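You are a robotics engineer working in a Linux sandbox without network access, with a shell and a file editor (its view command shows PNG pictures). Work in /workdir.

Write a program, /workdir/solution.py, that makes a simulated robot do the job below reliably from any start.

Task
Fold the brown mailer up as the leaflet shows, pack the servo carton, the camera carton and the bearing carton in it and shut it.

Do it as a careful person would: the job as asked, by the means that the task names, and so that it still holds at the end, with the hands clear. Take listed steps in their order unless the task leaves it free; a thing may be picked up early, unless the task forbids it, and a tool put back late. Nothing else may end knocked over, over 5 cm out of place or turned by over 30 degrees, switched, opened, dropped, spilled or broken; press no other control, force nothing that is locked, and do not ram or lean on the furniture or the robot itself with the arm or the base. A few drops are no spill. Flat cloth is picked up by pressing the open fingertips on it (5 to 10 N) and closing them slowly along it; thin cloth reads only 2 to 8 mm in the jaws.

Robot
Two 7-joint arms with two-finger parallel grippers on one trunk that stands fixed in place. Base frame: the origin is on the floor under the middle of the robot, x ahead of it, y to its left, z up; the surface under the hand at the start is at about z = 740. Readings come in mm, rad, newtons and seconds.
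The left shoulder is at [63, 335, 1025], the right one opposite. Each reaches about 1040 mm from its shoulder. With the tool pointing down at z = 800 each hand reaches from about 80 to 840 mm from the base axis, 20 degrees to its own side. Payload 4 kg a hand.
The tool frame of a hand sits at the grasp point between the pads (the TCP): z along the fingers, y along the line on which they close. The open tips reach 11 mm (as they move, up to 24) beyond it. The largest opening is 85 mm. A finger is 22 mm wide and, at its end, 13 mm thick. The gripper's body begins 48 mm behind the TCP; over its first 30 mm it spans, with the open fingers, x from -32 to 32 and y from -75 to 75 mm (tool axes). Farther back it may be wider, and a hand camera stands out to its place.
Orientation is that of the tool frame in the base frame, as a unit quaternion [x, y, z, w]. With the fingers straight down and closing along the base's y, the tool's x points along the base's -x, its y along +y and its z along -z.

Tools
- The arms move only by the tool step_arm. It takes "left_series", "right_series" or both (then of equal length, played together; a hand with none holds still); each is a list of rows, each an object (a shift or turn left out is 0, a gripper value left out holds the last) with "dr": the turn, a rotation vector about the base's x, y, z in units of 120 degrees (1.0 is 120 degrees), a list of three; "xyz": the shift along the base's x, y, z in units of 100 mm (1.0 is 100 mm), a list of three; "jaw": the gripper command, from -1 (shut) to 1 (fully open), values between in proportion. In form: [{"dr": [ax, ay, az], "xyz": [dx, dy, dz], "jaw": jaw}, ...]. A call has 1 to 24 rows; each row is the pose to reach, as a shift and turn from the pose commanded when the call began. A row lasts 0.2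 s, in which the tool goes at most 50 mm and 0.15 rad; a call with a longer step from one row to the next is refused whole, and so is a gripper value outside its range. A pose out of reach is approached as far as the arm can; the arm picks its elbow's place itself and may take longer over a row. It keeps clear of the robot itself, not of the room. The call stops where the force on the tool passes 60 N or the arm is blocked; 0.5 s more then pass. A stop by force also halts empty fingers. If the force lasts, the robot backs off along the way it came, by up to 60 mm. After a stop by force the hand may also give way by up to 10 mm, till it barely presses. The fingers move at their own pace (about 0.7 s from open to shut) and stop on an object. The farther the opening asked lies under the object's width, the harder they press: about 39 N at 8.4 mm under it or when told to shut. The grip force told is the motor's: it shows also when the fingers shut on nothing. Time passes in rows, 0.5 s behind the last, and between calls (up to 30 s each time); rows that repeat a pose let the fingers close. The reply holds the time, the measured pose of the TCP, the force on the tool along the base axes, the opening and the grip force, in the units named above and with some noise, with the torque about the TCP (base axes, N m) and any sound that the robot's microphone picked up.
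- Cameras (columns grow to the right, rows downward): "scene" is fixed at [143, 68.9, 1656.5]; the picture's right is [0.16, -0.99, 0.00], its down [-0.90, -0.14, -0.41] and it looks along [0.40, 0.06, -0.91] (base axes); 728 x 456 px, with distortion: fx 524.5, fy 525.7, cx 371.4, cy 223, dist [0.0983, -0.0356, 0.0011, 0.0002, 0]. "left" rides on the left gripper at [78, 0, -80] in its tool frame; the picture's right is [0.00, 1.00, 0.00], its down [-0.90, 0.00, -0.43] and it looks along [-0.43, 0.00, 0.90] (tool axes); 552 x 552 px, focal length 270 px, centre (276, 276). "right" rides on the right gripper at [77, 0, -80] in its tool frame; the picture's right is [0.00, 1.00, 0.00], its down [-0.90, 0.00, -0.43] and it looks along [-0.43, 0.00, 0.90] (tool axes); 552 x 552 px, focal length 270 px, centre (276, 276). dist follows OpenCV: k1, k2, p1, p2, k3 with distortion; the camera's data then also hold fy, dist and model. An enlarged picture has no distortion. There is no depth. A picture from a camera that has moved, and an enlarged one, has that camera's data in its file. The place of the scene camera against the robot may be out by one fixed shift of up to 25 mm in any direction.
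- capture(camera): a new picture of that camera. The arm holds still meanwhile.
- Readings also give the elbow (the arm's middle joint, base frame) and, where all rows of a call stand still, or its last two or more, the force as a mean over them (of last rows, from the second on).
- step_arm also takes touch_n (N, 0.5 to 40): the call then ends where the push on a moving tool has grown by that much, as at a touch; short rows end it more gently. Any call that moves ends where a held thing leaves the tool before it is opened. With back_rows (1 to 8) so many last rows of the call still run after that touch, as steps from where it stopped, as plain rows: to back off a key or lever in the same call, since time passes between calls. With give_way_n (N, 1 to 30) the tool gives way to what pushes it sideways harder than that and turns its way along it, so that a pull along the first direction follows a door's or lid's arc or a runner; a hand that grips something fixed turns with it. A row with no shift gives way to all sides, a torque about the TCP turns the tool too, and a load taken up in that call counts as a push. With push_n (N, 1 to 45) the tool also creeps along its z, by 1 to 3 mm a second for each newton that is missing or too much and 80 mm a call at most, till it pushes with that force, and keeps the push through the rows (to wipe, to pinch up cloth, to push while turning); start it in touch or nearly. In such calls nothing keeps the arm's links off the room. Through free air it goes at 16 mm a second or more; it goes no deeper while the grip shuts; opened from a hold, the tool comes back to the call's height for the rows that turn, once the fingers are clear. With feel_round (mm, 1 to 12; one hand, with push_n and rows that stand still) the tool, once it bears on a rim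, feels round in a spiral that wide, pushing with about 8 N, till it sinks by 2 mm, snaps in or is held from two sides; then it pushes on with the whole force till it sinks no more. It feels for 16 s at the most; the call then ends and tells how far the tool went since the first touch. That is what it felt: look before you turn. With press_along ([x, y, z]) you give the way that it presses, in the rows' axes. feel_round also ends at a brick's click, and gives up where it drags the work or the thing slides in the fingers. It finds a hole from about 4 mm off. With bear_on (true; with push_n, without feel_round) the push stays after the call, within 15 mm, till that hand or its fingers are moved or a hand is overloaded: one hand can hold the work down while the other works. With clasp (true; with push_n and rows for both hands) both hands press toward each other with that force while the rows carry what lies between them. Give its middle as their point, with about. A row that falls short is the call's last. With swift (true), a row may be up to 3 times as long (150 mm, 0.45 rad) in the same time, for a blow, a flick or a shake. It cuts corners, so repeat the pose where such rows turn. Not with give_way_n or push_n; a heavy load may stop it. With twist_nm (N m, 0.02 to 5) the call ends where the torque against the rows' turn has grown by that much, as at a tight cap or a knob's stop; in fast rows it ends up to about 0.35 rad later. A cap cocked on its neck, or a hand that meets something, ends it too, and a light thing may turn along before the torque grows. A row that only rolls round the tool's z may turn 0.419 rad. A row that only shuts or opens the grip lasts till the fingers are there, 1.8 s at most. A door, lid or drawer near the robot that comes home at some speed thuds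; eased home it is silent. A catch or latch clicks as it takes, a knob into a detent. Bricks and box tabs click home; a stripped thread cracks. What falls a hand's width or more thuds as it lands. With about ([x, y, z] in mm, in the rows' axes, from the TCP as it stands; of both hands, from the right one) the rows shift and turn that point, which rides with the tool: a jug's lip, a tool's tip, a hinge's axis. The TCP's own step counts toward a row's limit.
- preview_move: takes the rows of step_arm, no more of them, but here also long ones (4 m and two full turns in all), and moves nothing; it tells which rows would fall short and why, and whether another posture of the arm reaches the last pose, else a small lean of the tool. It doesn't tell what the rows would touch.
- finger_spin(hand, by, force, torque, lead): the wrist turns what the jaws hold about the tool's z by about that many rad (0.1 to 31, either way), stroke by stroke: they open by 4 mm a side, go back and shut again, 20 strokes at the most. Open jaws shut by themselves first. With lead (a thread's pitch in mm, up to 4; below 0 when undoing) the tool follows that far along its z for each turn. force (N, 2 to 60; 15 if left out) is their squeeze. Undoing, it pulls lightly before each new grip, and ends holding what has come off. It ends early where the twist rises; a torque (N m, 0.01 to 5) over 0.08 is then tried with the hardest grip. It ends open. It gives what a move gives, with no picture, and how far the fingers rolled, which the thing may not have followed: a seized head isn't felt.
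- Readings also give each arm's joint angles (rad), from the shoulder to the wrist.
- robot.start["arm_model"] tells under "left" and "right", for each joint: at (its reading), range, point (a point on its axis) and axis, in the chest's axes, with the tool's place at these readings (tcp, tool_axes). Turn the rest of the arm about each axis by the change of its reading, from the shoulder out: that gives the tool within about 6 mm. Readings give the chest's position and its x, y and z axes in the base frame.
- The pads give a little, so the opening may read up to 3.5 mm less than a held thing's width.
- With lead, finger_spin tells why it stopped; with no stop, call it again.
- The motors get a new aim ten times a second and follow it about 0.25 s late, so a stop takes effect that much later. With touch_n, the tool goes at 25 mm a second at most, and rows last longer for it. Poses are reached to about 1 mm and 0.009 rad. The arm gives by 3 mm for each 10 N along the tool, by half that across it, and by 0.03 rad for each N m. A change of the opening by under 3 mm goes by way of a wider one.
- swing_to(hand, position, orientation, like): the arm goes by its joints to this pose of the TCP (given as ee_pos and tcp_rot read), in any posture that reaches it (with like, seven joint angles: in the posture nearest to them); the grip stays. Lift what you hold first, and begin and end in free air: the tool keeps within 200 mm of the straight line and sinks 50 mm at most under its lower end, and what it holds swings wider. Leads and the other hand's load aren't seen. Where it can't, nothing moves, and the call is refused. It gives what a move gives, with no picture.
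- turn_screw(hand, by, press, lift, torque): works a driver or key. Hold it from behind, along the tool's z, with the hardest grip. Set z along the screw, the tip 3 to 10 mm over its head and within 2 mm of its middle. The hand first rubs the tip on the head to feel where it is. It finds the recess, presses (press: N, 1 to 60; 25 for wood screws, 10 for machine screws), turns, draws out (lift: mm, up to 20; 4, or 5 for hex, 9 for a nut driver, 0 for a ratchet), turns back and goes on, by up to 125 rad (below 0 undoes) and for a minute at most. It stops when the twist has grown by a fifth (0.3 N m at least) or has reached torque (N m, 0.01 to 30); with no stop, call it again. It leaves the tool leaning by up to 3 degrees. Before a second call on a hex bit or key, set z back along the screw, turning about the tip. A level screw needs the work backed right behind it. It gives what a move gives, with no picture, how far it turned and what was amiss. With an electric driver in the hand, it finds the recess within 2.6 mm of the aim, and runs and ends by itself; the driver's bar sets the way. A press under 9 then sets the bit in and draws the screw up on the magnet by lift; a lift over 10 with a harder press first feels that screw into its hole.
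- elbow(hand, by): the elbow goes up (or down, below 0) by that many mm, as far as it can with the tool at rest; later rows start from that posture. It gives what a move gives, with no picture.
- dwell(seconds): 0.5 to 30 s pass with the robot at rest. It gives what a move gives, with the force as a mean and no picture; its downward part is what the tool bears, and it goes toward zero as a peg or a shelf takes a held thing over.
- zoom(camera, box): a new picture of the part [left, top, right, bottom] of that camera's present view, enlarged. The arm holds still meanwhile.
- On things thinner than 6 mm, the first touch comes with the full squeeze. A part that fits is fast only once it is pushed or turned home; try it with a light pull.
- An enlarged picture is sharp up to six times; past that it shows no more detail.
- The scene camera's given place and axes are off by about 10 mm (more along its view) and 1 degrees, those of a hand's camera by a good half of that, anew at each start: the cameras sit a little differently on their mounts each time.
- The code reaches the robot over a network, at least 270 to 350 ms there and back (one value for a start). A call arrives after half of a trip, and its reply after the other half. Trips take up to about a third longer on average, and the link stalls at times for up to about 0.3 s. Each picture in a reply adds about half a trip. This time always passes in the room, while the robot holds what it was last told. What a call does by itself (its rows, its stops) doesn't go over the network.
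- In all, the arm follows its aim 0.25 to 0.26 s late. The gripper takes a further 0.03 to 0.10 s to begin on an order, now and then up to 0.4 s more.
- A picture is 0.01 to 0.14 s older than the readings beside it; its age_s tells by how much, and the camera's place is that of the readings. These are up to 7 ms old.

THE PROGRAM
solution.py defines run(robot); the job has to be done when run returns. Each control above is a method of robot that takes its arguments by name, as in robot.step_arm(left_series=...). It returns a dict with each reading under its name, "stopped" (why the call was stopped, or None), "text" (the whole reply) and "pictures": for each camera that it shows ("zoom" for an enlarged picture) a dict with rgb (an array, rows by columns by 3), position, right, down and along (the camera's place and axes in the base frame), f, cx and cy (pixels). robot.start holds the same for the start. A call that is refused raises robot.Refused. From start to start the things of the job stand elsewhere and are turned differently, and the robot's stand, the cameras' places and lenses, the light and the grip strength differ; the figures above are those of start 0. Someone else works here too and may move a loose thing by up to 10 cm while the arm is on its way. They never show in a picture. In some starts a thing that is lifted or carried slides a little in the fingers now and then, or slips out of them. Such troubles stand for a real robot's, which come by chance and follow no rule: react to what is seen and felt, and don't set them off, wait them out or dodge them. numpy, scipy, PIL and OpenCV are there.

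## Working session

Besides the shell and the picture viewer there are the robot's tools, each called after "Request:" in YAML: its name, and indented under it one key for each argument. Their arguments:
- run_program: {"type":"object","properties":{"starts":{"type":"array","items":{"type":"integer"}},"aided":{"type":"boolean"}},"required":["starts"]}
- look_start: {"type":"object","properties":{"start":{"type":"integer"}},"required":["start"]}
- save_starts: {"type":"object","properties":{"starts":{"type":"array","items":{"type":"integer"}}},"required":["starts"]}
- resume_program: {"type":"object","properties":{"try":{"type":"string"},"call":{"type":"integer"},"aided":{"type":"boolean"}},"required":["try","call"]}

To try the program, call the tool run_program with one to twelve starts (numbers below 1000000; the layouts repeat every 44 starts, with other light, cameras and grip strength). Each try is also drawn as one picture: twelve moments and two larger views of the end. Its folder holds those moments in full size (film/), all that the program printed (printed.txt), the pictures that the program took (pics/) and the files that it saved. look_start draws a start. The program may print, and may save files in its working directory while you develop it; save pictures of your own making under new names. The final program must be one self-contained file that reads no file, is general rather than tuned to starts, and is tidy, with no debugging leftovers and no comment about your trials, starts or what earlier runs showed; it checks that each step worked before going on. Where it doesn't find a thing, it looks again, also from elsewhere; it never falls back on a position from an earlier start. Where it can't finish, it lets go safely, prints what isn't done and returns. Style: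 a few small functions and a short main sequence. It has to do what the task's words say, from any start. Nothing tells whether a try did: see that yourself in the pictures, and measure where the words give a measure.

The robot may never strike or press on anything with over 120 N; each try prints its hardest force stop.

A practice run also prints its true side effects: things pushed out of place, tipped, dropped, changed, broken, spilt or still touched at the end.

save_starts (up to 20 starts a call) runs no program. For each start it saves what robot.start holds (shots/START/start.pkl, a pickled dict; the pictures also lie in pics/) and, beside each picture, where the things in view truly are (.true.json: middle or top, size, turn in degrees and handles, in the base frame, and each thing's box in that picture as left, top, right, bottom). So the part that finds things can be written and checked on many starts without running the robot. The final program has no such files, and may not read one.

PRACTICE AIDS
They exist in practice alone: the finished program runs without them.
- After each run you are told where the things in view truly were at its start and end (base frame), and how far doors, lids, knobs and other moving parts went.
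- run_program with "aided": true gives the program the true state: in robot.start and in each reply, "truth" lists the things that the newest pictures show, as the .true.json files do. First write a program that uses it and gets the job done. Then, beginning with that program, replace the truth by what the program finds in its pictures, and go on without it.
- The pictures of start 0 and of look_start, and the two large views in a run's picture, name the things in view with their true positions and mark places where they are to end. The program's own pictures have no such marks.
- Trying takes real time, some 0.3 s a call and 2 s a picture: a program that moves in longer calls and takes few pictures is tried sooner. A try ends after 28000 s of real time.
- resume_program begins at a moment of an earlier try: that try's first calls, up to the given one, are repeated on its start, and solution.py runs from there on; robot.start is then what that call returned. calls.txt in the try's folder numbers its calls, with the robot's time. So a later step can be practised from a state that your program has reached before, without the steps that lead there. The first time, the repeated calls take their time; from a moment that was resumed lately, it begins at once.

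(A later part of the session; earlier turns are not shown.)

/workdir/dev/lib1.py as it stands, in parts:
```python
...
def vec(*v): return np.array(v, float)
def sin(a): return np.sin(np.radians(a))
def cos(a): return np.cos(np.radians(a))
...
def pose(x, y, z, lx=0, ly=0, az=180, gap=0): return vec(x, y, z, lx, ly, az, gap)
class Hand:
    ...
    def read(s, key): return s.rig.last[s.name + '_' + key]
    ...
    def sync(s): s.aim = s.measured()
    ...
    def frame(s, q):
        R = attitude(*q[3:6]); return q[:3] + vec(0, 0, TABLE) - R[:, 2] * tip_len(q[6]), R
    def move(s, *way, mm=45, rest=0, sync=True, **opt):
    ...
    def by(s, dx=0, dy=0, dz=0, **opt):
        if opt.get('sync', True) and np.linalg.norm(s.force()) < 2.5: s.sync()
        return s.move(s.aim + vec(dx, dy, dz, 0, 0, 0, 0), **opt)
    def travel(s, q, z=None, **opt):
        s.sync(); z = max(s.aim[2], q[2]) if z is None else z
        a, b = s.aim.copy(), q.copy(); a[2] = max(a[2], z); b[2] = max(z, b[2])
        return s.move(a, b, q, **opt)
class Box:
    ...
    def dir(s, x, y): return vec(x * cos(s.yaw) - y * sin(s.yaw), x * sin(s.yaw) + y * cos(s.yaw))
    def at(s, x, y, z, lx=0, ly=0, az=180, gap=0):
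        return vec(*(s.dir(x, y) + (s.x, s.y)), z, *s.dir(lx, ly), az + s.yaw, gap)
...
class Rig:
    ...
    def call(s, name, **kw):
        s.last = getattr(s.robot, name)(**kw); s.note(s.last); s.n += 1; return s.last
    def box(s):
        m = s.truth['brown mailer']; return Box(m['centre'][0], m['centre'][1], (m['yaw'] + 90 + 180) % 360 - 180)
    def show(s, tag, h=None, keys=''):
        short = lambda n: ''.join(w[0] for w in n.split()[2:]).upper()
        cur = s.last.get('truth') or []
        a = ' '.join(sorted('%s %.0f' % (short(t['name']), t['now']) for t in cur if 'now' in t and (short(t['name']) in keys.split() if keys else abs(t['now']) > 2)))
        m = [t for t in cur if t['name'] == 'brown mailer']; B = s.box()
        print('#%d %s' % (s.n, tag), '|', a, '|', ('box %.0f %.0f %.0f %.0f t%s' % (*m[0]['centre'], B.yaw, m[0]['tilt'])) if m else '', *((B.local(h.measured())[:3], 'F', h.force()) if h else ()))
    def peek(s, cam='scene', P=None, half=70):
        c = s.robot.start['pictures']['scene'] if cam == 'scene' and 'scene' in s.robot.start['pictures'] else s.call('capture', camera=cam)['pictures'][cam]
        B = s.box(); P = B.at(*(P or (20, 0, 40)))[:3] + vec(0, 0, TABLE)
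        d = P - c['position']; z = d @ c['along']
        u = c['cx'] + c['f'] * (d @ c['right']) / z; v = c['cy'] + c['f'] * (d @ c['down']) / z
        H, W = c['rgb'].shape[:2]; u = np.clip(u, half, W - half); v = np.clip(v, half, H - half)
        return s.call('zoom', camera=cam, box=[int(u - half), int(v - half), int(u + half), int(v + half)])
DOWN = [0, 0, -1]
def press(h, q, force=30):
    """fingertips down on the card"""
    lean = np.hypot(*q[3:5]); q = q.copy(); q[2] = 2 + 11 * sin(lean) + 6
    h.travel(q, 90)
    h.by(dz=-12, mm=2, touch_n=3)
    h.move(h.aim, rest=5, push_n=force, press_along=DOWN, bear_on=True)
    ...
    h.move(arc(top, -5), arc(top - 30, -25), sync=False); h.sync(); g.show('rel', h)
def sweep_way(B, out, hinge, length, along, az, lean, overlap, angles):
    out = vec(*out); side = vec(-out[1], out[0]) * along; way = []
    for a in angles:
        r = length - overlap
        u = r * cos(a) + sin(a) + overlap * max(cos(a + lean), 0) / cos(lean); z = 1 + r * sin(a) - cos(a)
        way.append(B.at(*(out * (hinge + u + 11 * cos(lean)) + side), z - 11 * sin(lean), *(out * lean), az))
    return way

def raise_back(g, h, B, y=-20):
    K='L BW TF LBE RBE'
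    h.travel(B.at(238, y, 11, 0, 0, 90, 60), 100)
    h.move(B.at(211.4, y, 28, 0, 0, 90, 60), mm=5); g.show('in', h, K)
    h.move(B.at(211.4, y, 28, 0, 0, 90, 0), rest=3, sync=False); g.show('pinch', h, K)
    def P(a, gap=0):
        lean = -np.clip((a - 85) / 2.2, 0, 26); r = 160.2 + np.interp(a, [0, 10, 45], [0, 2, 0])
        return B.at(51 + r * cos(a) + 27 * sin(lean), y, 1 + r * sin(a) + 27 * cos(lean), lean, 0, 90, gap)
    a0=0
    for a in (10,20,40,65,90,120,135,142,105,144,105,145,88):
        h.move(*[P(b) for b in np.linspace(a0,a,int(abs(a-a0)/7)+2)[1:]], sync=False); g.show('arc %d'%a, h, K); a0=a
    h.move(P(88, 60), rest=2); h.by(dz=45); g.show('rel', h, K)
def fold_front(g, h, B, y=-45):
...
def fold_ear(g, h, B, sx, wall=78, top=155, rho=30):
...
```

Request:
resume_program:
  try: "025_start21"
  call: 64
  aided: true

```text
start 21: the program ran to its end; ended at 212 s after 26 calls; force stops 1, the hardest at 60 N; side effects: spares mailer is still touched; picture: runs/026_start21/film.png
truly, at the start (base frame, mm): brown mailer middle [456.0, 126.0, 741.0], turned -92.0 degrees; servo carton middle [515.0, -161.0, 750.0], turned 57.0 degrees; brown mailer inside top [460.0, 126.0, 742.0], turned -92.0 degrees; camera carton middle [593.0, -195.0, 748.0], turned -164.0 degrees; bearing carton middle [414.0, -190.0, 748.0], turned 55.0 degrees; brown mailer left back ear middle [539.0, 230.0, 741.0], turned to 0.0 degrees (shut 90.0, open 0.0); brown mailer back wall middle [538.0, 124.0, 741.0], turned to -0.0 degrees (shut 90.0, open 0.0); brown mailer left outer wall middle [459.0, 244.0, 741.0], turned to -0.0 degrees (shut 90.0, open 0.0); brown mailer left wall top middle [460.0, 277.0, 741.0], turned to -0.0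 degrees (shut 90.0, open 0.0); brown mailer left lid wing middle [621.0, 221.0, 741.0], turned to 0.0 degrees (shut 90.0, open 0.0); brown mailer lid middle [618.0, 122.0, 741.0], turned to -0.0 degrees (shut 90.0, open 0.0); blue plug middle [578.0, -385.0, 745.0], turned -90.0 degrees; brown mailer left inner wall middle [461.0, 309.0, 741.0], turned to -0.0 degrees (shut 90.0, open 0.0); brown mailer left front ear middle [379.0, 235.0, 741.0], turned to -0.0 degrees (shut 90.0, open 0.0); blue lead middle [471.0, -415.0, 742.0]; brown mailer front wall middle [375.0, 128.0, 741.0], turned to 0.0 degrees (shut 90.0, open 0.0)
truly, at the end (base frame, mm): brown mailer middle [447.0, 134.0, 741.0], turned -91.0 degrees; servo carton middle [515.0, -161.0, 750.0], turned 57.0 degrees; brown mailer inside top [451.0, 134.0, 742.0], turned -91.0 degrees; camera carton middle [593.0, -195.0, 748.0], turned -164.0 degrees; bearing carton middle [414.0, -190.0, 748.0], turned 55.0 degrees; brown mailer front wall middle [366.0, 135.0, 742.0], turned to 0.7 degrees (shut 90.0, open 0.0); brown mailer right outer wall middle [445.0, 17.0, 741.0], turned to 0.1 degrees (shut 90.0, open 0.0); brown mailer left inner wall middle [449.0, 317.0, 741.0], turned to -0.1 degrees (shut 90.0, open 0.0); brown mailer left wall top middle [449.0, 285.0, 741.0], turned to -0.1 degrees (shut 90.0, open 0.0); brown mailer back wall middle [528.0, 133.0, 741.0], turned to 0.0 degrees (shut 90.0, open 0.0); brown mailer right front ear middle [366.0, 29.0, 742.0], turned to 0.3 degrees (shut 90.0, open 0.0); brown mailer left outer wall middle [448.0, 252.0, 741.0], turned to 0.1 degrees (shut 90.0, open 0.0); brown mailer right back ear middle [525.0, 27.0, 741.0], turned to 0.5 degrees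 (shut 90.0, open 0.0); brown mailer right wall top middle [445.0, -16.0, 741.0], turned to -0.2 degrees (shut 90.0, open 0.0); pin cap middle [395.0, 418.0, 752.0], turned 90.0 degrees; brown mailer left front ear middle [368.0, 242.0, 742.0], turned to 0.2 degrees (shut 90.0, open 0.0)
truly, parts that move: brown mailer left back ear turns from 90 (shut) to 0 (open) degrees: 0 at the start, 0 to 0.6 on the way, 0.5 at the end; brown mailer back wall turns from 90 (shut) to 0 (open) degrees: -0 at the start, -0.1 to 0.1 on the way, 0 at the end; brown mailer left outer wall turns from 90 (shut) to 0 (open) degrees: -0 at the start, -0 to 0.3 on the way, 0.1 at the end; brown mailer left wall top turns from 90 (shut) to 0 (open) degrees: -0 at the start, -0.1 to -0 on the way, -0.1 at the end; brown mailer left lid wing turns from 90 (shut) to 0 (open) degrees: 0 at the start, 0 to 0 on the way, 0 at the end; brown mailer lid turns from 90 (shut) to 0 (open) degrees: -0 at the start, -0.1 to -0 on the way, 0 at the end; brown mailer left inner wall turns from 90 (shut) to 0 (open) degrees: -0 at the start, -0.1 to -0 on the way, -0.1 at the end; brown mailer left front ear turns from 90 (shut) to 0 (open) degrees: -0 at the start, -0 to 0.3 on the way, 0.2 at the end
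#8 hold |  | box 446 133 741 -1 t0 [ -9.7 -36.8   1.3] F [-5.4 -5.7 25. ]
#10 behind | BW 0 FW 1 LBE 0 | box 446 133 741 -1 t0 [ 84.7 122.4  16.9] F [-0.2  0.7  0. ]
#11 ear 30 | BW 0 FW 1 LBE 0 | box 446 133 741 -1 t0 [ 51.8 119.4  17.7] F [ 0.2  0.1 -0.2]
#12 ear 90 | BW 0 FW 1 LBE 0 | box 446 133 741 -1 t0 [24.8 93.9 17.7] F [-0.2  0.7  0.1]
#13 ear 130 | BW 0 FW 1 LBE 0 | box 446 133 741 -1 t0 [21.  74.3 17.8] F [ 0.1 -0.3 -1.3]
#14 ear 155 | BW 0 FW 1 LBE 0 | box 446 134 741 -1 t0 [30.7 64.2 18.1] F [ 0.3 -0.1  0.6]
#15 rel | BW 0 FW 1 LBE 0 | box 446 134 741 -1 t0 [ 24.7 127.4  16.9] F [ 0.1 -0.1  0.9]
#18 behind | BW 0 FW 1 LFE 0 | box 446 134 741 -1 t0 [-85.6 122.5  18.3] F [ 0.7 -0.3  0.4]
#19 ear 30 | BW 0 FW 1 LFE 0 | box 447 134 741 -1 t0 [-54.5 119.7  17.1] F [ 0.6 -0.5 -0.6]
#20 ear 90 | BW 0 FW 1 LFE 0 | box 447 134 741 -1 t0 [-27.4  93.8  17.3] F [ 0.4 -0.2 -0.3]
#21 ear 130 | BW 0 FW 1 LFE 0 | box 447 134 741 -1 t0 [-22.5  75.1  16.9] F [-0.2 -0.3 -0.1]
#22 ear 155 | BW 0 FW 1 LFE 0 | box 447 134 741 -1 t0 [-32.4  66.9  16.8] F [ 0.2  0.  -0.1]
#23 rel | BW 0 FW 1 LFE 0 | box 447 134 741 -1 t0 [-28.2 130.2  16.4] F [1.4 0.  1.1]
```

```bash
cd /workdir; paste <(cut -c1-100 runs/025_start21/calls.txt) <(cut -c1-100 runs/026_start21/calls.txt) | head -70; ls runs/026_start21/film
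```

```text
1 1.7 s step_arm	1 1.7 s step_arm
2 7.8 s step_arm	2 7.8 s step_arm
3 9.1 s step_arm	3 8.9 s step_arm
4 11.1 s step_arm	4 11.0 s step_arm
5 13.1 s step_arm	5 13.1 s step_arm
6 15.0 s step_arm	6 14.8 s step_arm
7 17.7 s step_arm	7 17.5 s step_arm
8 21.3 s step_arm	8 21.2 s step_arm
9 23.8 s step_arm	9 23.3 s step_arm
10 24.9 s step_arm	10 24.5 s step_arm
11 26.7 s step_arm	11 26.6 s step_arm
12 28.8 s step_arm	12 28.4 s step_arm
13 34.7 s step_arm	13 34.7 s step_arm
14 36.2 s step_arm	14 35.9 s step_arm
15 38.5 s step_arm	15 38.2 s step_arm
16 39.9 s step_arm	16 39.8 s step_arm
17 41.3 s step_arm	17 41.1 s step_arm
18 47.0 s step_arm	18 46.5 s step_arm
19 48.0 s step_arm	19 47.4 s step_arm
20 51.5 s step_arm	20 50.2 s step_arm
21 53.6 s step_arm	21 52.5 s step_arm
22 55.6 s step_arm	22 54.4 s step_arm
23 58.5 s step_arm	23 57.2 s step_arm
24 60.9 s step_arm	24 59.5 s step_arm
25 62.0 s step_arm	25 60.4 s step_arm
26 64.8 s step_arm	26 64.0 s step_arm
27 66.8 s step_arm	27 66.1 s step_arm
28 71.7 s step_arm	28 70.8 s step_arm
29 73.0 s step_arm	29 72.4 s step_arm
30 74.5 s step_arm	30 73.5 s step_arm
31 76.0 s step_arm	31 74.9 s step_arm
32 78.0 s step_arm	32 76.2 s step_arm
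33 83.7 s step_arm	33 82.4 s step_arm
34 87.6 s step_arm	34 86.1 s step_arm
35 89.6 s step_arm	35 88.3 s step_arm
36 91.7 s step_arm	36 90.2 s step_arm
37 97.9 s step_arm	37 97.1 s step_arm
38 101.4 s step_arm	38 100.6 s step_arm
39 103.6 s step_arm	39 103.5 s step_arm
40 105.2 s step_arm	40 105.0 s step_arm
41 106.5 s step_arm	41 106.3 s step_arm
42 108.5 s step_arm	42 107.5 s step_arm
43 110.0 s step_arm	43 109.0 s step_arm
44 111.7 s step_arm	44 110.6 s step_arm
45 113.4 s step_arm	45 112.2 s step_arm
46 115.3 s step_arm	46 114.1 s step_arm
47 116.7 s step_arm	47 115.6 s step_arm
48 118.0 s step_arm	48 116.9 s step_arm
49 120.1 s step_arm	49 119.0 s step_arm
50 122.2 s step_arm	50 121.1 s step_arm
51 124.3 s step_arm	51 123.2 s step_arm
52 126.4 s step_arm	52 125.1 s step_arm
53 129.2 s step_arm	53 127.9 s step_arm
54 130.7 s step_arm	54 129.4 s step_arm
55 132.0 s step_arm	55 130.6 s step_arm
56 138.5 s step_arm	56 136.2 s step_arm
57 142.2 s step_arm	57 140.0 s step_arm
58 144.0 s step_arm	58 141.8 s step_arm
59 147.3 s step_arm	59 145.1 s step_arm
60 149.7 s step_arm	60 147.5 s step_arm
61 152.2 s step_arm	61 150.0 s step_arm
62 154.6 s step_arm	62 152.2 s step_arm
63 156.5 s step_arm	63 154.1 s step_arm
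64 157.7 s step_arm	64 155.3 s step_arm
65 158.0 s zoom	65 158.6 s step_arm
	66 160.0 s step_arm
	67 161.3 s step_arm
	68 167.6 s step_arm
	69 170.8 s step_arm
	70 172.7 s step_arm
00_0s.png
01_21s.png
02_35s.png
03_52s.png
04_66s.png
05_88s.png
06_104s.png
07_123s.png
08_140s.png
09_168s.png
10_188s.png
11_212s.png
```

```bash
cd /workdir; python3 - <<'EOF'
s=open('dev/lib1.py').read()
a=s.index('def press('); b=s.index('def sweep_way')
new='''def anchor(h):
    p, R = h.frame(h.aim)
    h.rig.call('swing_to', hand=h.name, position=list(p), orientation=list(Rot.from_matrix(R).as_quat()), like=list(h.read('joint angles')))
def press(h, q, force=30):
    """fingertips down on the card"""
    lean = np.hypot(*q[3:5]); q = q.copy(); q[2] = 2 + 11 * sin(lean) + 8
    h.travel(q, 90)
    h.by(dz=-8 - force / 3.3, mm=4, rest=2)
def let_go(h, z=90):
    h.move(h.aim + vec(0, 0, 25, 0, 0, 0, 0), sync=False); h.sync()
    h.by(dz=z - h.aim[2]); anchor(h)
def lift_edge(g, h, B, out, hinge, length, along, az, top=60, push=15):
    """out: unit (x, y) from the hinge to the free edge"""
    out = vec(*out); side = vec(-out[1], out[0]) * along; d = B.dir(*out)
    q0 = B.at(*(out * (hinge + length + 11) + side), 0, 0, 0, az)
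    def arc(a, f): return q0 + vec(*(-d * (length * (1 - cos(a)) + f * cos(a))), (length - .3 * f) * sin(a) - .7, 0, 0, 0, 0)
    h.travel(arc(0, -7) + vec(0, 0, 6, 0, 0, 0, 0), 90)
    h.move(arc(0, -7), mm=2, rest=2); g.show('table', h)
    h.move(arc(0, push), mm=4, rest=2, sync=False); g.show('pre', h)
    h.move(*[arc(a, push) for a in np.arange(3, top + 1, 3)], sync=False); g.show('lift', h)
    h.move(arc(top, -5), arc(top - 30, -25), sync=False); h.sync(); g.show('rel', h)
'''
open('dev/lib1.py','w').write(s[:a]+new+s[b:])
EOF
cat > dev/e6.py <<'EOF'
def run(robot):
    g=Rig(robot); L,R=g.left,g.right; B=g.box()
    R.move(pose(350,-150,250))
    press(L,B.at(35,0,0,0,0,0,70),15); g.show('press',L)
    T=Box(420,150,0); q=T.at(35,0,0,0,0,0,70); q[2]=L.aim[2]
    L.move(q,mm=8,sync=False,rest=2); g.show('drag',L)
    L.by(dz=-4.5,sync=False,rest=2); g.show('hold',L)
    B=g.box()
    lift_edge(g,R,B,(-1,0),51,61,30,180); g.show('holder',L)
    R.travel(B.at(-120,-200,120))
    let_go(L); g.show('free')
    B=g.box()
    L.travel(B.at(260,100,100))
    press(R,B.at(20,0,0,0,0,180,70)); g.show('hold',R)
    B=g.box()
    lift_edge(g,L,B,(1,0),211.4,54.6,0,180); g.show('holder',R)
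    L.by(dz=60)
    let_go(R)
    press(R,B.at(0,-180,0,0,-15,-90,65)); g.show('hold',R)
    B=g.box()
    raise_back(g,L,B)
    L.travel(B.at(-130,0,150),270)
    fold_front(g,L,g.box())
    L.travel(B.at(-60,200,120,0,20),120)
    let_go(R)
    R.move(B.at(-10,-120,100,0,0,180,60))
    press(R,B.at(-10,-38,0,0,0,180,60)); g.show('hold',R)
    B=g.box()
    fold_ear(g,L,B,1)
    fold_ear(g,L,g.box(),-1)
    g.peek('left')
EOF
sed -i "s/sync=False); g.show('arc %d'%a, h, K); a0=a/sync=False); a0=a/" dev/lib1.py
cat dev/lib1.py dev/e6.py > solution.py
```

```text
(no output)
```

Request:
run_program:
  starts: [21]
  aided: true

```text
start 21: the program ran to its end; ended at 203 s after 85 calls; force stops 0; side effects: spares mailer is still touched; picture: runs/027_start21/film.png
truly, at the start (base frame, mm): brown mailer middle [456.0, 126.0, 741.0], turned -92.0 degrees; servo carton middle [515.0, -161.0, 750.0], turned 57.0 degrees; brown mailer inside top [460.0, 126.0, 742.0], turned -92.0 degrees; camera carton middle [593.0, -195.0, 748.0], turned -164.0 degrees; bearing carton middle [414.0, -190.0, 748.0], turned 55.0 degrees; brown mailer left back ear middle [539.0, 230.0, 741.0], turned to 0.0 degrees (shut 90.0, open 0.0); brown mailer back wall middle [538.0, 124.0, 741.0], turned to -0.0 degrees (shut 90.0, open 0.0); brown mailer left outer wall middle [459.0, 244.0, 741.0], turned to -0.0 degrees (shut 90.0, open 0.0); brown mailer left wall top middle [460.0, 277.0, 741.0], turned to -0.0 degrees (shut 90.0, open 0.0); brown mailer left lid wing middle [621.0, 221.0, 741.0], turned to 0.0 degrees (shut 90.0, open 0.0); brown mailer lid middle [618.0, 122.0, 741.0], turned to -0.0 degrees (shut 90.0, open 0.0); blue plug middle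 [578.0, -385.0, 745.0], turned -90.0 degrees; brown mailer left inner wall middle [461.0, 309.0, 741.0], turned to -0.0 degrees (shut 90.0, open 0.0); brown mailer left front ear middle [379.0, 235.0, 741.0], turned to -0.0 degrees (shut 90.0, open 0.0); blue lead middle [471.0, -415.0, 742.0]; brown mailer front wall middle [375.0, 128.0, 741.0], turned to 0.0 degrees (shut 90.0, open 0.0)
truly, at the end (base frame, mm): brown mailer middle [431.0, 137.0, 741.0], turned -88.0 degrees; servo carton middle [515.0, -161.0, 750.0], turned 57.0 degrees; brown mailer inside top [435.0, 137.0, 742.0], turned -88.0 degrees; camera carton middle [593.0, -195.0, 748.0], turned -164.0 degrees; bearing carton middle [414.0, -190.0, 748.0], turned 55.0 degrees; brown mailer front wall middle [350.0, 135.0, 741.0], turned to 0.3 degrees (shut 90.0, open 0.0); brown mailer right outer wall middle [434.0, 19.0, 741.0], turned to 0.0 degrees (shut 90.0, open 0.0); brown mailer left inner wall middle [426.0, 320.0, 741.0], turned to -0.0 degrees (shut 90.0, open 0.0); brown mailer left wall top middle [427.0, 287.0, 741.0], turned to -0.1 degrees (shut 90.0, open 0.0); brown mailer right front ear middle [354.0, 28.0, 741.0], turned to 0.2 degrees (shut 90.0, open 0.0); brown mailer back wall middle [513.0, 139.0, 741.0], turned to 0.0 degrees (shut 90.0, open 0.0); brown mailer left outer wall middle [428.0, 254.0, 741.0], turned to 0.1 degrees (shut 90.0, open 0.0); brown mailer right wall top middle [435.0, -14.0, 741.0], turned to -0.1 degrees (shut 90.0, open 0.0); brown mailer right back ear middle [514.0, 33.0, 741.0], turned to 0.3 degrees (shut 90.0, open 0.0); brown mailer left front ear middle [348.0, 241.0, 742.0], turned to 0.4 degrees (shut 90.0, open 0.0); pin cap middle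 [460.0, 418.0, 752.0], turned 90.0 degrees
truly, parts that move: brown mailer left back ear turns from 90 (shut) to 0 (open) degrees: 0 at the start, 0 to 0.5 on the way, 0.4 at the end; brown mailer back wall turns from 90 (shut) to 0 (open) degrees: -0 at the start, -0.1 to 0.1 on the way, 0 at the end; brown mailer left outer wall turns from 90 (shut) to 0 (open) degrees: -0 at the start, -0 to 0.2 on the way, 0.1 at the end; brown mailer left wall top turns from 90 (shut) to 0 (open) degrees: -0 at the start, -0.1 to -0 on the way, -0.1 at the end; brown mailer left lid wing turns from 90 (shut) to 0 (open) degrees: 0 at the start, 0 to 0.2 on the way, 0.2 at the end; brown mailer lid turns from 90 (shut) to 0 (open) degrees: -0 at the start, -0 to 11.8 on the way, 0.2 at the end; brown mailer left inner wall turns from 90 (shut) to 0 (open) degrees: -0 at the start, -0 to -0 on the way, -0 at the end; brown mailer left front ear turns from 90 (shut) to 0 (open) degrees: -0 at the start, -0 to 0.4 on the way, 0.4 at the end
36 741 1 t0 [26.8  0.8  2.5] F [ 2.  -0.1  7.9]
#15 free |  | box 449 136 741 1 t0
#19 hold |  | box 449 136 741 1 t0 [18.9 -0.2  1.8] F [-2.3 -1.9 11.2]
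#21 table |  | box 449 136 741 1 t0 [283.2   0.2   0. ] F [ 0.  -0.1  0.4]
#22 pre |  | box 438 137 741 1 t0 [277.   -0.    1.3] F [ 6.7 -0.8 -0.1]
#23 lift | L 12 TF 16 | box 430 137 741 2 t0 [268.2  -3.4  47.1] F [10.8  0.7  1.7]
#24 rel |  | box 430 137 741 2 t0 [309.7  -7.2  30.1] F [ 0.2  0.1 -0.1]
#24 holder |  | box 430 137 741 2 t0 [35.6  0.3  1.9] F [-5.4  0.1 12. ]
#31 hold |  | box 430 136 741 2 t0 [  14.9 -180.5    3.2] F [-2.9 -0.6 14.6]
#34 in | BW -0 L 0 LBE 0 RBE 0 TF 2 | box 430 137 741 2 t0 [210.6 -21.9  28.1] F [ 0.2  0.  -0.2]
#35 pinch | BW -0 L 0 LBE 0 RBE 0 TF 2 | box 430 137 741 2 t0 [211.3 -22.2  28.5] F [-0.1  0.1 -0.2]
#50 rel | BW -0 L 0 LBE 0 RBE 0 TF 2 | box 430 137 741 2 t0 [ 56.2 -20.5 234.1] F [ 0.1 -0.2  0.7]
#54 90 | FW 0 LFE 0 RFE 0 | box 431 137 741 2 t0 [-62.6 -44.9  48. ] F [-0.2  0.   0. ]
#55 138 | FW 0 LFE 0 RFE 0 | box 431 137 741 2 t0 [-28.  -44.4  33.2] F [ 0.   0.  -0.2]
#56 143 | FW 0 LFE 0 RFE 0 | box 431 137 741 2 t0 [-24.9 -45.4  30.7] F [ 0.   0.9 -0.8]
#57 143 | FW 0 LFE 0 RFE 0 | box 431 137 741 2 t0 [-25.4 -44.7  30.9] F [-0.8  0.8 -0.1]
#59 rel | FW 0 LFE 0 RFE 0 | box 431 137 741 2 t0 [-83.3 -44.6 105.3] F [0.4 0.5 0.8]
#67 hold |  | box 431 136 741 2 t0 [-11.4 -37.    1.7] F [-3.3 -3.8 15.2]
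#69 behind | BW 0 FW 0 LBE 0 | box 431 136 741 2 t0 [ 85.2 123.   17.3] F [ 0.3 -0.9  0.9]
#70 ear 30 | BW 0 FW 0 LBE 0 | box 431 136 741 2 t0 [ 52.7 119.6  16.7] F [-0.5  0.8 -0.4]
#71 ear 90 | BW 0 FW 0 LBE 0 | box 431 136 741 2 t0 [25.3 94.3 16.6] F [-0.5 -0.2  0.1]
#72 ear 130 | BW 0 FW 0 LBE 0 | box 431 137 741 2 t0 [21.3 73.8 16.5] F [ 0.3 -0.3  1. ]
#73 ear 155 | BW 0 FW 0 LBE 0 | box 431 137 741 2 t0 [30.9 65.  16.9] F [0.3 0.2 0.3]
#74 rel | BW 0 FW 0 LBE 0 | box 431 137 741 2 t0 [ 25.6 127.9  16.7] F [-0.2  0.5  0.3]
#77 behind | BW 0 FW 0 LFE 0 | box 431 137 741 2 t0 [-83.8 122.5  16.2] F [-0.2  0.1  0.1]
#78 ear 30 | BW 0 FW 0 LFE 0 | box 431 137 741 2 t0 [-51.9 119.6  17.1] F [ 0.3  0.1 -0.1]
#79 ear 90 | BW 0 FW 0 LFE 0 | box 431 137 741 2 t0 [-25.1  93.7  17.6] F [ 0.8 -0.3  0. ]
#80 ear 130 | BW 0 FW 0 LFE 0 | box 431 137 741 2 t0 [-20.   74.9  17.4] F [-0.3  0.8  0.4]
#81 ear 155 | BW 0 FW 0 LFE 0 | box 431 137 741 2 t0 [-30.2  66.   18.1] F [ 0.4 -0.3  0.8]
#82 rel | BW 0 FW 0 LFE 0 | box 431 137 741 2 t0 [-24.8 127.9  18.4] F [-0.6 -1.  -0.3]
```

```bash
cd /workdir; head -9 runs/027_start21/printed.txt; python3 - <<'EOF'
s=open('dev/lib1.py').read()
s=s.replace('''q[2] = 2 + 11 * sin(lean) + 8
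    h.travel(q, 90)
    h.by(dz=-8 - force / 3.3, mm=4, rest=2)''','''q[2] = 2 + 11 * sin(lean) + 8
    h.travel(q, 90)
    h.by(dz=-8, mm=4)
    h.move(h.aim, rest=6, sync=False, push_n=force, press_along=DOWN, bear_on=True)''')
s=s.replace('def press(h, q, force=30)','def press(h, q, force=35)')
open('dev/lib1.py','w').write(s)
s=open('dev/e6.py').read()
s=s.replace('''    L.move(q,mm=8,sync=False,rest=2); g.show('drag',L)
    L.by(dz=-4.5,sync=False,rest=2); g.show('hold',L)''','''    L.move(q,mm=8,sync=False,push_n=12,press_along=DOWN); g.show('drag',L); print(g.last['stopped'])
    L.move(L.aim,rest=8,sync=False,push_n=35,press_along=DOWN,bear_on=True); g.show('hold',L)''')
s=s.replace("    R.travel(B.at(-120,-200,120))","    if g.truth['brown mailer front wall']['now']<15: return\n    R.travel(B.at(-120,-200,120))")
s=s.replace("    L.by(dz=60)","    if g.truth['brown mailer tuck flap']['now']<15: return\n    L.by(dz=60)")
open('dev/e6.py','w').write(s)
EOF
cat dev/lib1.py dev/e6.py > solution.py
```

```text
#4 press |  | box 456 126 741 -2 t0 [35.1 -1.1  2.1] F [-2.3  0.8 10.4]
#5 drag |  | box 439 135 741 -2 t0 [35.   2.7  3.1] F [ 0.  -0.2  1.4]
#6 hold |  | box 439 135 741 -2 t0 [34.8  3.3  2.2] F [-1.5  0.2  8.9]
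#8 table |  | box 439 135 741 -2 t0 [-129.8  -30.2   -0.2] F [-1.4  0.1  1.8]
#9 pre |  | box 448 136 741 0 t0 [-122.9  -27.8    0. ] F [-8.4 -1.9  4.9]
#10 lift |  | box 450 136 741 1 t0 [-97.4 -27.7  46.9] F [ 0.6 -0.3 -0.8]
#11 rel |  | box 450 136 741 1 t0 [-149.3  -24.    33.3] F [0.1 0.  0.1]
#11 holder |  | box 450 136 741 1 t0 [26.8  0.8  2.5] F [ 2.  -0.1  7.9]
#15 free |  | box 449 136 741 1 t0
```

Request:
run_program:
  starts: [21]
  aided: true

```text
start 21: the program crashed; ended at 74 s after 30 calls; force stops 0; side effects: none; picture: runs/028_start21/film.png
truly, at the start (base frame, mm): brown mailer middle [456.0, 126.0, 741.0], turned -92.0 degrees; servo carton middle [515.0, -161.0, 750.0], turned 57.0 degrees; brown mailer inside top [460.0, 126.0, 742.0], turned -92.0 degrees; camera carton middle [593.0, -195.0, 748.0], turned -164.0 degrees; bearing carton middle [414.0, -190.0, 748.0], turned 55.0 degrees; brown mailer left back ear middle [539.0, 230.0, 741.0], turned to 0.0 degrees (shut 90.0, open 0.0); brown mailer back wall middle [538.0, 124.0, 741.0], turned to -0.0 degrees (shut 90.0, open 0.0); brown mailer left outer wall middle [459.0, 244.0, 741.0], turned to -0.0 degrees (shut 90.0, open 0.0); brown mailer left wall top middle [460.0, 277.0, 741.0], turned to -0.0 degrees (shut 90.0, open 0.0); brown mailer left lid wing middle [621.0, 221.0, 741.0], turned to 0.0 degrees (shut 90.0, open 0.0); brown mailer lid middle [618.0, 122.0, 741.0], turned to -0.0 degrees (shut 90.0, open 0.0); blue plug middle [578.0, -385.0, 745.0], turned -90.0 degrees; brown mailer left inner wall middle [461.0, 309.0, 741.0], turned to -0.0 degrees (shut 90.0, open 0.0); brown mailer left front ear middle [379.0, 235.0, 741.0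], turned to -0.0 degrees (shut 90.0, open 0.0); blue lead middle [471.0, -415.0, 742.0]; brown mailer front wall middle [375.0, 128.0, 741.0], turned to 0.0 degrees (shut 90.0, open 0.0)
truly, at the end (base frame, mm): brown mailer middle [449.0, 132.0, 741.0], turned -91.0 degrees; servo carton middle [515.0, -161.0, 750.0], turned 57.0 degrees; brown mailer inside top [453.0, 132.0, 742.0], turned -91.0 degrees; camera carton middle [593.0, -195.0, 748.0], turned -164.0 degrees; brown mailer back wall middle [531.0, 131.0, 741.0], turned to 0.0 degrees (shut 90.0, open 0.0); leaflet middle [842.0, 113.0, 873.0], turned -92.0 degrees; brown mailer tuck flap middle [684.0, 130.0, 754.0], turned to 27.8 degrees (shut 90.0, open 0.0); brown mailer front wall middle [371.0, 133.0, 754.0], turned to 25.1 degrees (shut 90.0, open 0.0); brown mailer right outer wall middle [448.0, 14.0, 742.0], turned to 0.5 degrees (shut 90.0, open 0.0); brown mailer right back ear middle [528.0, 25.0, 741.0], turned to 0.5 degrees (shut 90.0, open 0.0); brown mailer left outer wall middle [450.0, 249.0, 741.0], turned to 0.3 degrees (shut 90.0, open 0.0); brown mailer left back ear middle [530.0, 238.0, 741.0], turned to 0.5 degrees (shut 90.0, open 0.0); brown mailer lid middle [611.0, 130.0, 741.0], turned to -0.0 degrees (shut 90.0, open 0.0); brown mailer right front ear middle [371.0, 26.0, 754.0], turned to 0.5 degrees (shut 90.0, open 0.0); brown mailer left front ear middle [373.0, 239.0, 753.0], turned to 0.1 degrees (shut 90.0, open 0.0); brown mailer right wall top middle [447.0, -19.0, 742.0], turned to 0.1 degrees (shut 90.0, open 0.0)
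truly, parts that move: brown mailer left back ear turns from 90 (shut) to 0 (open) degrees: 0 at the start, 0 to 0.5 on the way, 0.5 at the end; brown mailer back wall turns from 90 (shut) to 0 (open) degrees: -0 at the start, -0 to 0.2 on the way, 0 at the end; brown mailer left outer wall turns from 90 (shut) to 0 (open) degrees: -0 at the start, -0 to 0.7 on the way, 0.3 at the end; brown mailer left wall top turns from 90 (shut) to 0 (open) degrees: -0 at the start, -0.1 to -0 on the way, -0.1 at the end; brown mailer left lid wing turns from 90 (shut) to 0 (open) degrees: 0 at the start, 0 to 0.2 on the way, 0.2 at the end; brown mailer lid turns from 90 (shut) to 0 (open) degrees: -0 at the start, -0.3 to 0.7 on the way, -0 at the end; brown mailer left inner wall turns from 90 (shut) to 0 (open) degrees: -0 at the start, -0 to -0 on the way, -0 at the end; brown mailer left front ear turns from 90 (shut) to 0 (open) degrees: -0 at the start, -0 to 0.2 on the way, 0.1 at the end
 | box 456 126 741 -2 t0 [36.3 -1.9  2.1] F [-2.5  0.6 13.1]
#6 drag |  | box 447 131 741 -2 t0 [37.6 -0.5  3.3] F [ 0.  -1.   2.3]
stopped in row 4 (left hand): the held thing left the tool; the commanded pose is now the measured one
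#7 hold |  | box 447 131 741 -2 t0 [37.1  1.   0.6] F [-6.6  3.1 29.1]
#9 table |  | box 448 131 741 -2 t0 [-130.8  -29.7   -0.1] F [ 0.2 -1.3  1.9]
#10 pre |  | box 452 131 741 -1 t0 [-123.   -27.    -0.2] F [-11.9  -2.1   6.5]
#11 lift | FW 57 | box 453 130 741 -1 t0 [-96.2 -26.6  49. ] F [-6.3 -0.1  5.9]
#12 rel | FW 25 | box 453 130 741 -1 t0 [-144.3  -26.    31.8] F [ 0.4  0.2 -0.6]
#12 holder | FW 25 | box 453 130 741 -1 t0 [36.3  0.5  0.3] F [ 0.2  2.7 32.9]
#16 free | FW 25 | box 451 131 741 -1 t0
#21 hold | FW 25 | box 451 131 741 -1 t0 [20.2  2.2  0.5] F [-6.6 -5.8 26.4]
#23 table | FW 25 | box 451 131 741 -1 t0 [283.8   1.2  -0.4] F [0.2 0.1 1. ]
#24 pre | FW 25 TF 3 | box 449 132 741 -1 t0 [277.    3.9   4.9] F [21.3  0.   0.4]
#25 lift | FW 25 TF 61 | box 449 132 741 -1 t0 [249.7   3.9  48.1] F [6.8 3.4 6.8]
#26 rel | FW 25 TF 28 | box 449 132 741 -1 t0 [293.9   1.   31.1] F [-0.1  0.6  0.1]
#26 holder | FW 25 TF 28 | box 449 132 741 -1 t0 [21.9  2.2  0.2] F [-8.  -5.3 34.1]
SHORT right [471.5 131.1  90.    0.    0.1 178.9  70. ] [  0.4  -0.1 -30.7   0.    0.    0.    0. ]
Traceback (most recent call last):
  File "solution.py", line 184, in run
    let_go(R)
    ~~~~~~^^^
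  File "solution.py", line 109, in let_go
    h.by(dz=z - h.aim[2]); anchor(h)
                           ~~~~~~^^^
  File "solution.py", line 100, in anchor
    h.rig.call('swing_to', hand=h.name, position=list(p), orientation=list(Rot.from_matrix(R).as_quat()), like=list(h.read('joint angles')))
    ~~~~~~~~~~^^^^^^^^^^^^^^^^^^^^^^^^^^^^^^^^^^^^^^^^^^^^^^^^^^^^^^^^^^^^^^^^^^^^^^^^^^^^^^^^^^^^^^^^^^^^^^^^^^^^^^^^^^^^^^^^^^^^^^^^^^^^^^
  File "solution.py", line 81, in call
    s.last = getattr(s.robot, name)(**kw); s.note(s.last); s.n += 1; return s.last
             ~~~~~~~~~~~~~~~~~~~~~~^^^^^^
Refused: it found no way there; nothing moved
```

```bash
cd /workdir; python3 - <<'EOF'
s=open('dev/e6.py').read()
s=s.replace('''    L.move(q,mm=8,sync=False,push_n=12,press_along=DOWN); g.show('drag',L); print(g.last['stopped'])
''','''    for i in range(6):
        q[2]=L.aim[2]; st=L.move(q,mm=5,sync=False,push_n=12,press_along=DOWN); g.show('drag',L); print(g.last['stopped'])
        if not st: break
''')
s=s.replace("    L.by(dz=60)","    L.by(dz=60); L.move(B.at(200,200,100))")
s=s.replace("if g.truth['brown mailer tuck flap']['now']<15","if g.truth['brown mailer tuck flap']['now']<15 and g.truth['brown mailer tuck flap']['now']>0.01")
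open('dev/e6.py','w').write(s)
EOF
cat dev/lib1.py dev/e6.py > solution.py
```

```text
(no output)
```

Request:
run_program:
  starts: [21]
  aided: true

```text
start 21: the program ran to its end; ended at 70 s after 26 calls; force stops 1, the hardest at 60 N; side effects: spares mailer is still touched; picture: runs/029_start21/film.png
truly, at the start (base frame, mm): brown mailer middle [456.0, 126.0, 741.0], turned -92.0 degrees; servo carton middle [515.0, -161.0, 750.0], turned 57.0 degrees; brown mailer inside top [460.0, 126.0, 742.0], turned -92.0 degrees; camera carton middle [593.0, -195.0, 748.0], turned -164.0 degrees; bearing carton middle [414.0, -190.0, 748.0], turned 55.0 degrees; brown mailer left back ear middle [539.0, 230.0, 741.0], turned to 0.0 degrees (shut 90.0, open 0.0); brown mailer back wall middle [538.0, 124.0, 741.0], turned to -0.0 degrees (shut 90.0, open 0.0); brown mailer left outer wall middle [459.0, 244.0, 741.0], turned to -0.0 degrees (shut 90.0, open 0.0); brown mailer left wall top middle [460.0, 277.0, 741.0], turned to -0.0 degrees (shut 90.0, open 0.0); brown mailer left lid wing middle [621.0, 221.0, 741.0], turned to 0.0 degrees (shut 90.0, open 0.0); brown mailer lid middle [618.0, 122.0, 741.0], turned to -0.0 degrees (shut 90.0, open 0.0); blue plug middle [578.0, -385.0, 745.0], turned -90.0 degrees; brown mailer left inner wall middle [461.0, 309.0, 741.0], turned to -0.0 degrees (shut 90.0, open 0.0); brown mailer left front ear middle [379.0, 235.0, 741.0], turned to -0.0 degrees (shut 90.0, open 0.0); blue lead middle [471.0, -415.0, 742.0]; brown mailer front wall middle [375.0, 128.0, 741.0], turned to 0.0 degrees (shut 90.0, open 0.0)
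truly, at the end (base frame, mm): brown mailer middle [426.0, 142.0, 741.0], turned -91.0 degrees; servo carton middle [515.0, -161.0, 750.0], turned 57.0 degrees; brown mailer inside top [430.0, 142.0, 742.0], turned -91.0 degrees; camera carton middle [593.0, -195.0, 748.0], turned -164.0 degrees; bearing carton middle [414.0, -190.0, 748.0], turned 55.0 degrees; brown mailer back wall middle [507.0, 140.0, 741.0], turned to 0.1 degrees (shut 90.0, open 0.0); brown mailer tuck flap middle [664.0, 138.0, 741.0], turned to 0.2 degrees (shut 90.0, open 0.0); brown mailer front wall middle [348.0, 143.0, 756.0], turned to 28.5 degrees (shut 90.0, open 0.0); leaflet middle [842.0, 113.0, 873.0], turned -92.0 degrees; brown mailer left back ear middle [508.0, 247.0, 742.0], turned to 0.8 degrees (shut 90.0, open 0.0); brown mailer left outer wall middle [428.0, 259.0, 742.0], turned to 0.5 degrees (shut 90.0, open 0.0); brown mailer right back ear middle [504.0, 34.0, 741.0], turned to 0.3 degrees (shut 90.0, open 0.0); brown mailer right outer wall middle [424.0, 24.0, 742.0], turned to 0.6 degrees (shut 90.0, open 0.0); brown mailer lid middle [587.0, 139.0, 741.0], turned to -0.2 degrees (shut 90.0, open 0.0); brown mailer left front ear middle [351.0, 250.0, 755.0], turned to 0.3 degrees (shut 90.0, open 0.0); brown mailer right front ear middle [348.0, 37.0, 755.0], turned to 0.3 degrees (shut 90.0, open 0.0)
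truly, parts that move: brown mailer left back ear turns from 90 (shut) to 0 (open) degrees: 0 at the start, 0 to 0.8 on the way, 0.8 at the end; brown mailer back wall turns from 90 (shut) to 0 (open) degrees: -0 at the start, -0 to 0.3 on the way, 0.1 at the end; brown mailer left outer wall turns from 90 (shut) to 0 (open) degrees: -0 at the start, -0 to 0.6 on the way, 0.5 at the end; brown mailer left wall top turns from 90 (shut) to 0 (open) degrees: -0 at the start, -0 to -0 on the way, -0 at the end; brown mailer left lid wing turns from 90 (shut) to 0 (open) degrees: 0 at the start, 0 to 0.1 on the way, 0.1 at the end; brown mailer lid turns from 90 (shut) to 0 (open) degrees: -0 at the start, -0.4 to -0 on the way, -0.2 at the end; brown mailer left inner wall turns from 90 (shut) to 0 (open) degrees: -0 at the start, -0 to -0 on the way, -0 at the end; brown mailer left front ear turns from 90 (shut) to 0 (open) degrees: -0 at the start, -0 to 0.3 on the way, 0.3 at the end
#5 press |  | box 456 126 741 -2 t0 [36.3 -1.9  2.1] F [-2.5  0.6 13.1]
#6 drag |  | box 431 139 741 -2 t0 [28.6  8.7  1.8] F [ 3.6 -1.8 11.1]
None
#7 hold |  | box 431 139 741 -2 t0 [28.5  7.9  0.1] F [-1.6 -0.3 31.7]
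#9 table |  | box 431 139 741 -2 t0 [-129.6  -29.8   -0.2] F [-0.8 -0.7  2.7]
#10 pre |  | box 434 139 741 -2 t0 [-122.5  -29.6   -0.2] F [-14.9  -2.    4.7]
#11 lift | FW 63 | box 434 139 741 -1 t0 [-90.6 -27.4  46.8] F [-3.   1.7  1. ]
#12 rel | FW 29 | box 434 139 741 -1 t0 [-140.8  -26.7   31.7] F [ 0.1  0.  -0.7]
#12 holder | FW 29 | box 434 139 741 -1 t0 [28.6  7.6 -0.5] F [ 2.5  0.9 35. ]
#16 free | FW 29 | box 431 140 741 -2 t0
#21 hold | FW 29 | box 431 140 741 -2 t0 [19.3  1.5  0.5] F [-6.1 -6.6 26. ]
#23 table | FW 29 | box 431 140 741 -2 t0 [284.2   1.3  -0.2] F [0.4 0.3 1.5]
STOP left stopped in row 7 (right hand): the force on the tool passed its limit at 60 N (the readings are from after the stop); the commanded pose is now the me
#24 pre | FW 28 | box 426 142 741 -1 t0 [280.9  -3.2   2.7] F [-0.6 -0.2 -0.9]
#25 lift | FW 28 | box 426 142 741 -1 t0 [247.7  -7.6  42.7] F [-0.9  0.8 -0.7]
#26 rel | FW 28 | box 426 142 741 -1 t0 [297.4  -7.5  31.3] F [-0.4  0.1 -0.4]
#26 holder | FW 28 | box 426 142 741 -1 t0 [24.7  1.8  2.8] F [-1.4 -0.2  4.3]
```

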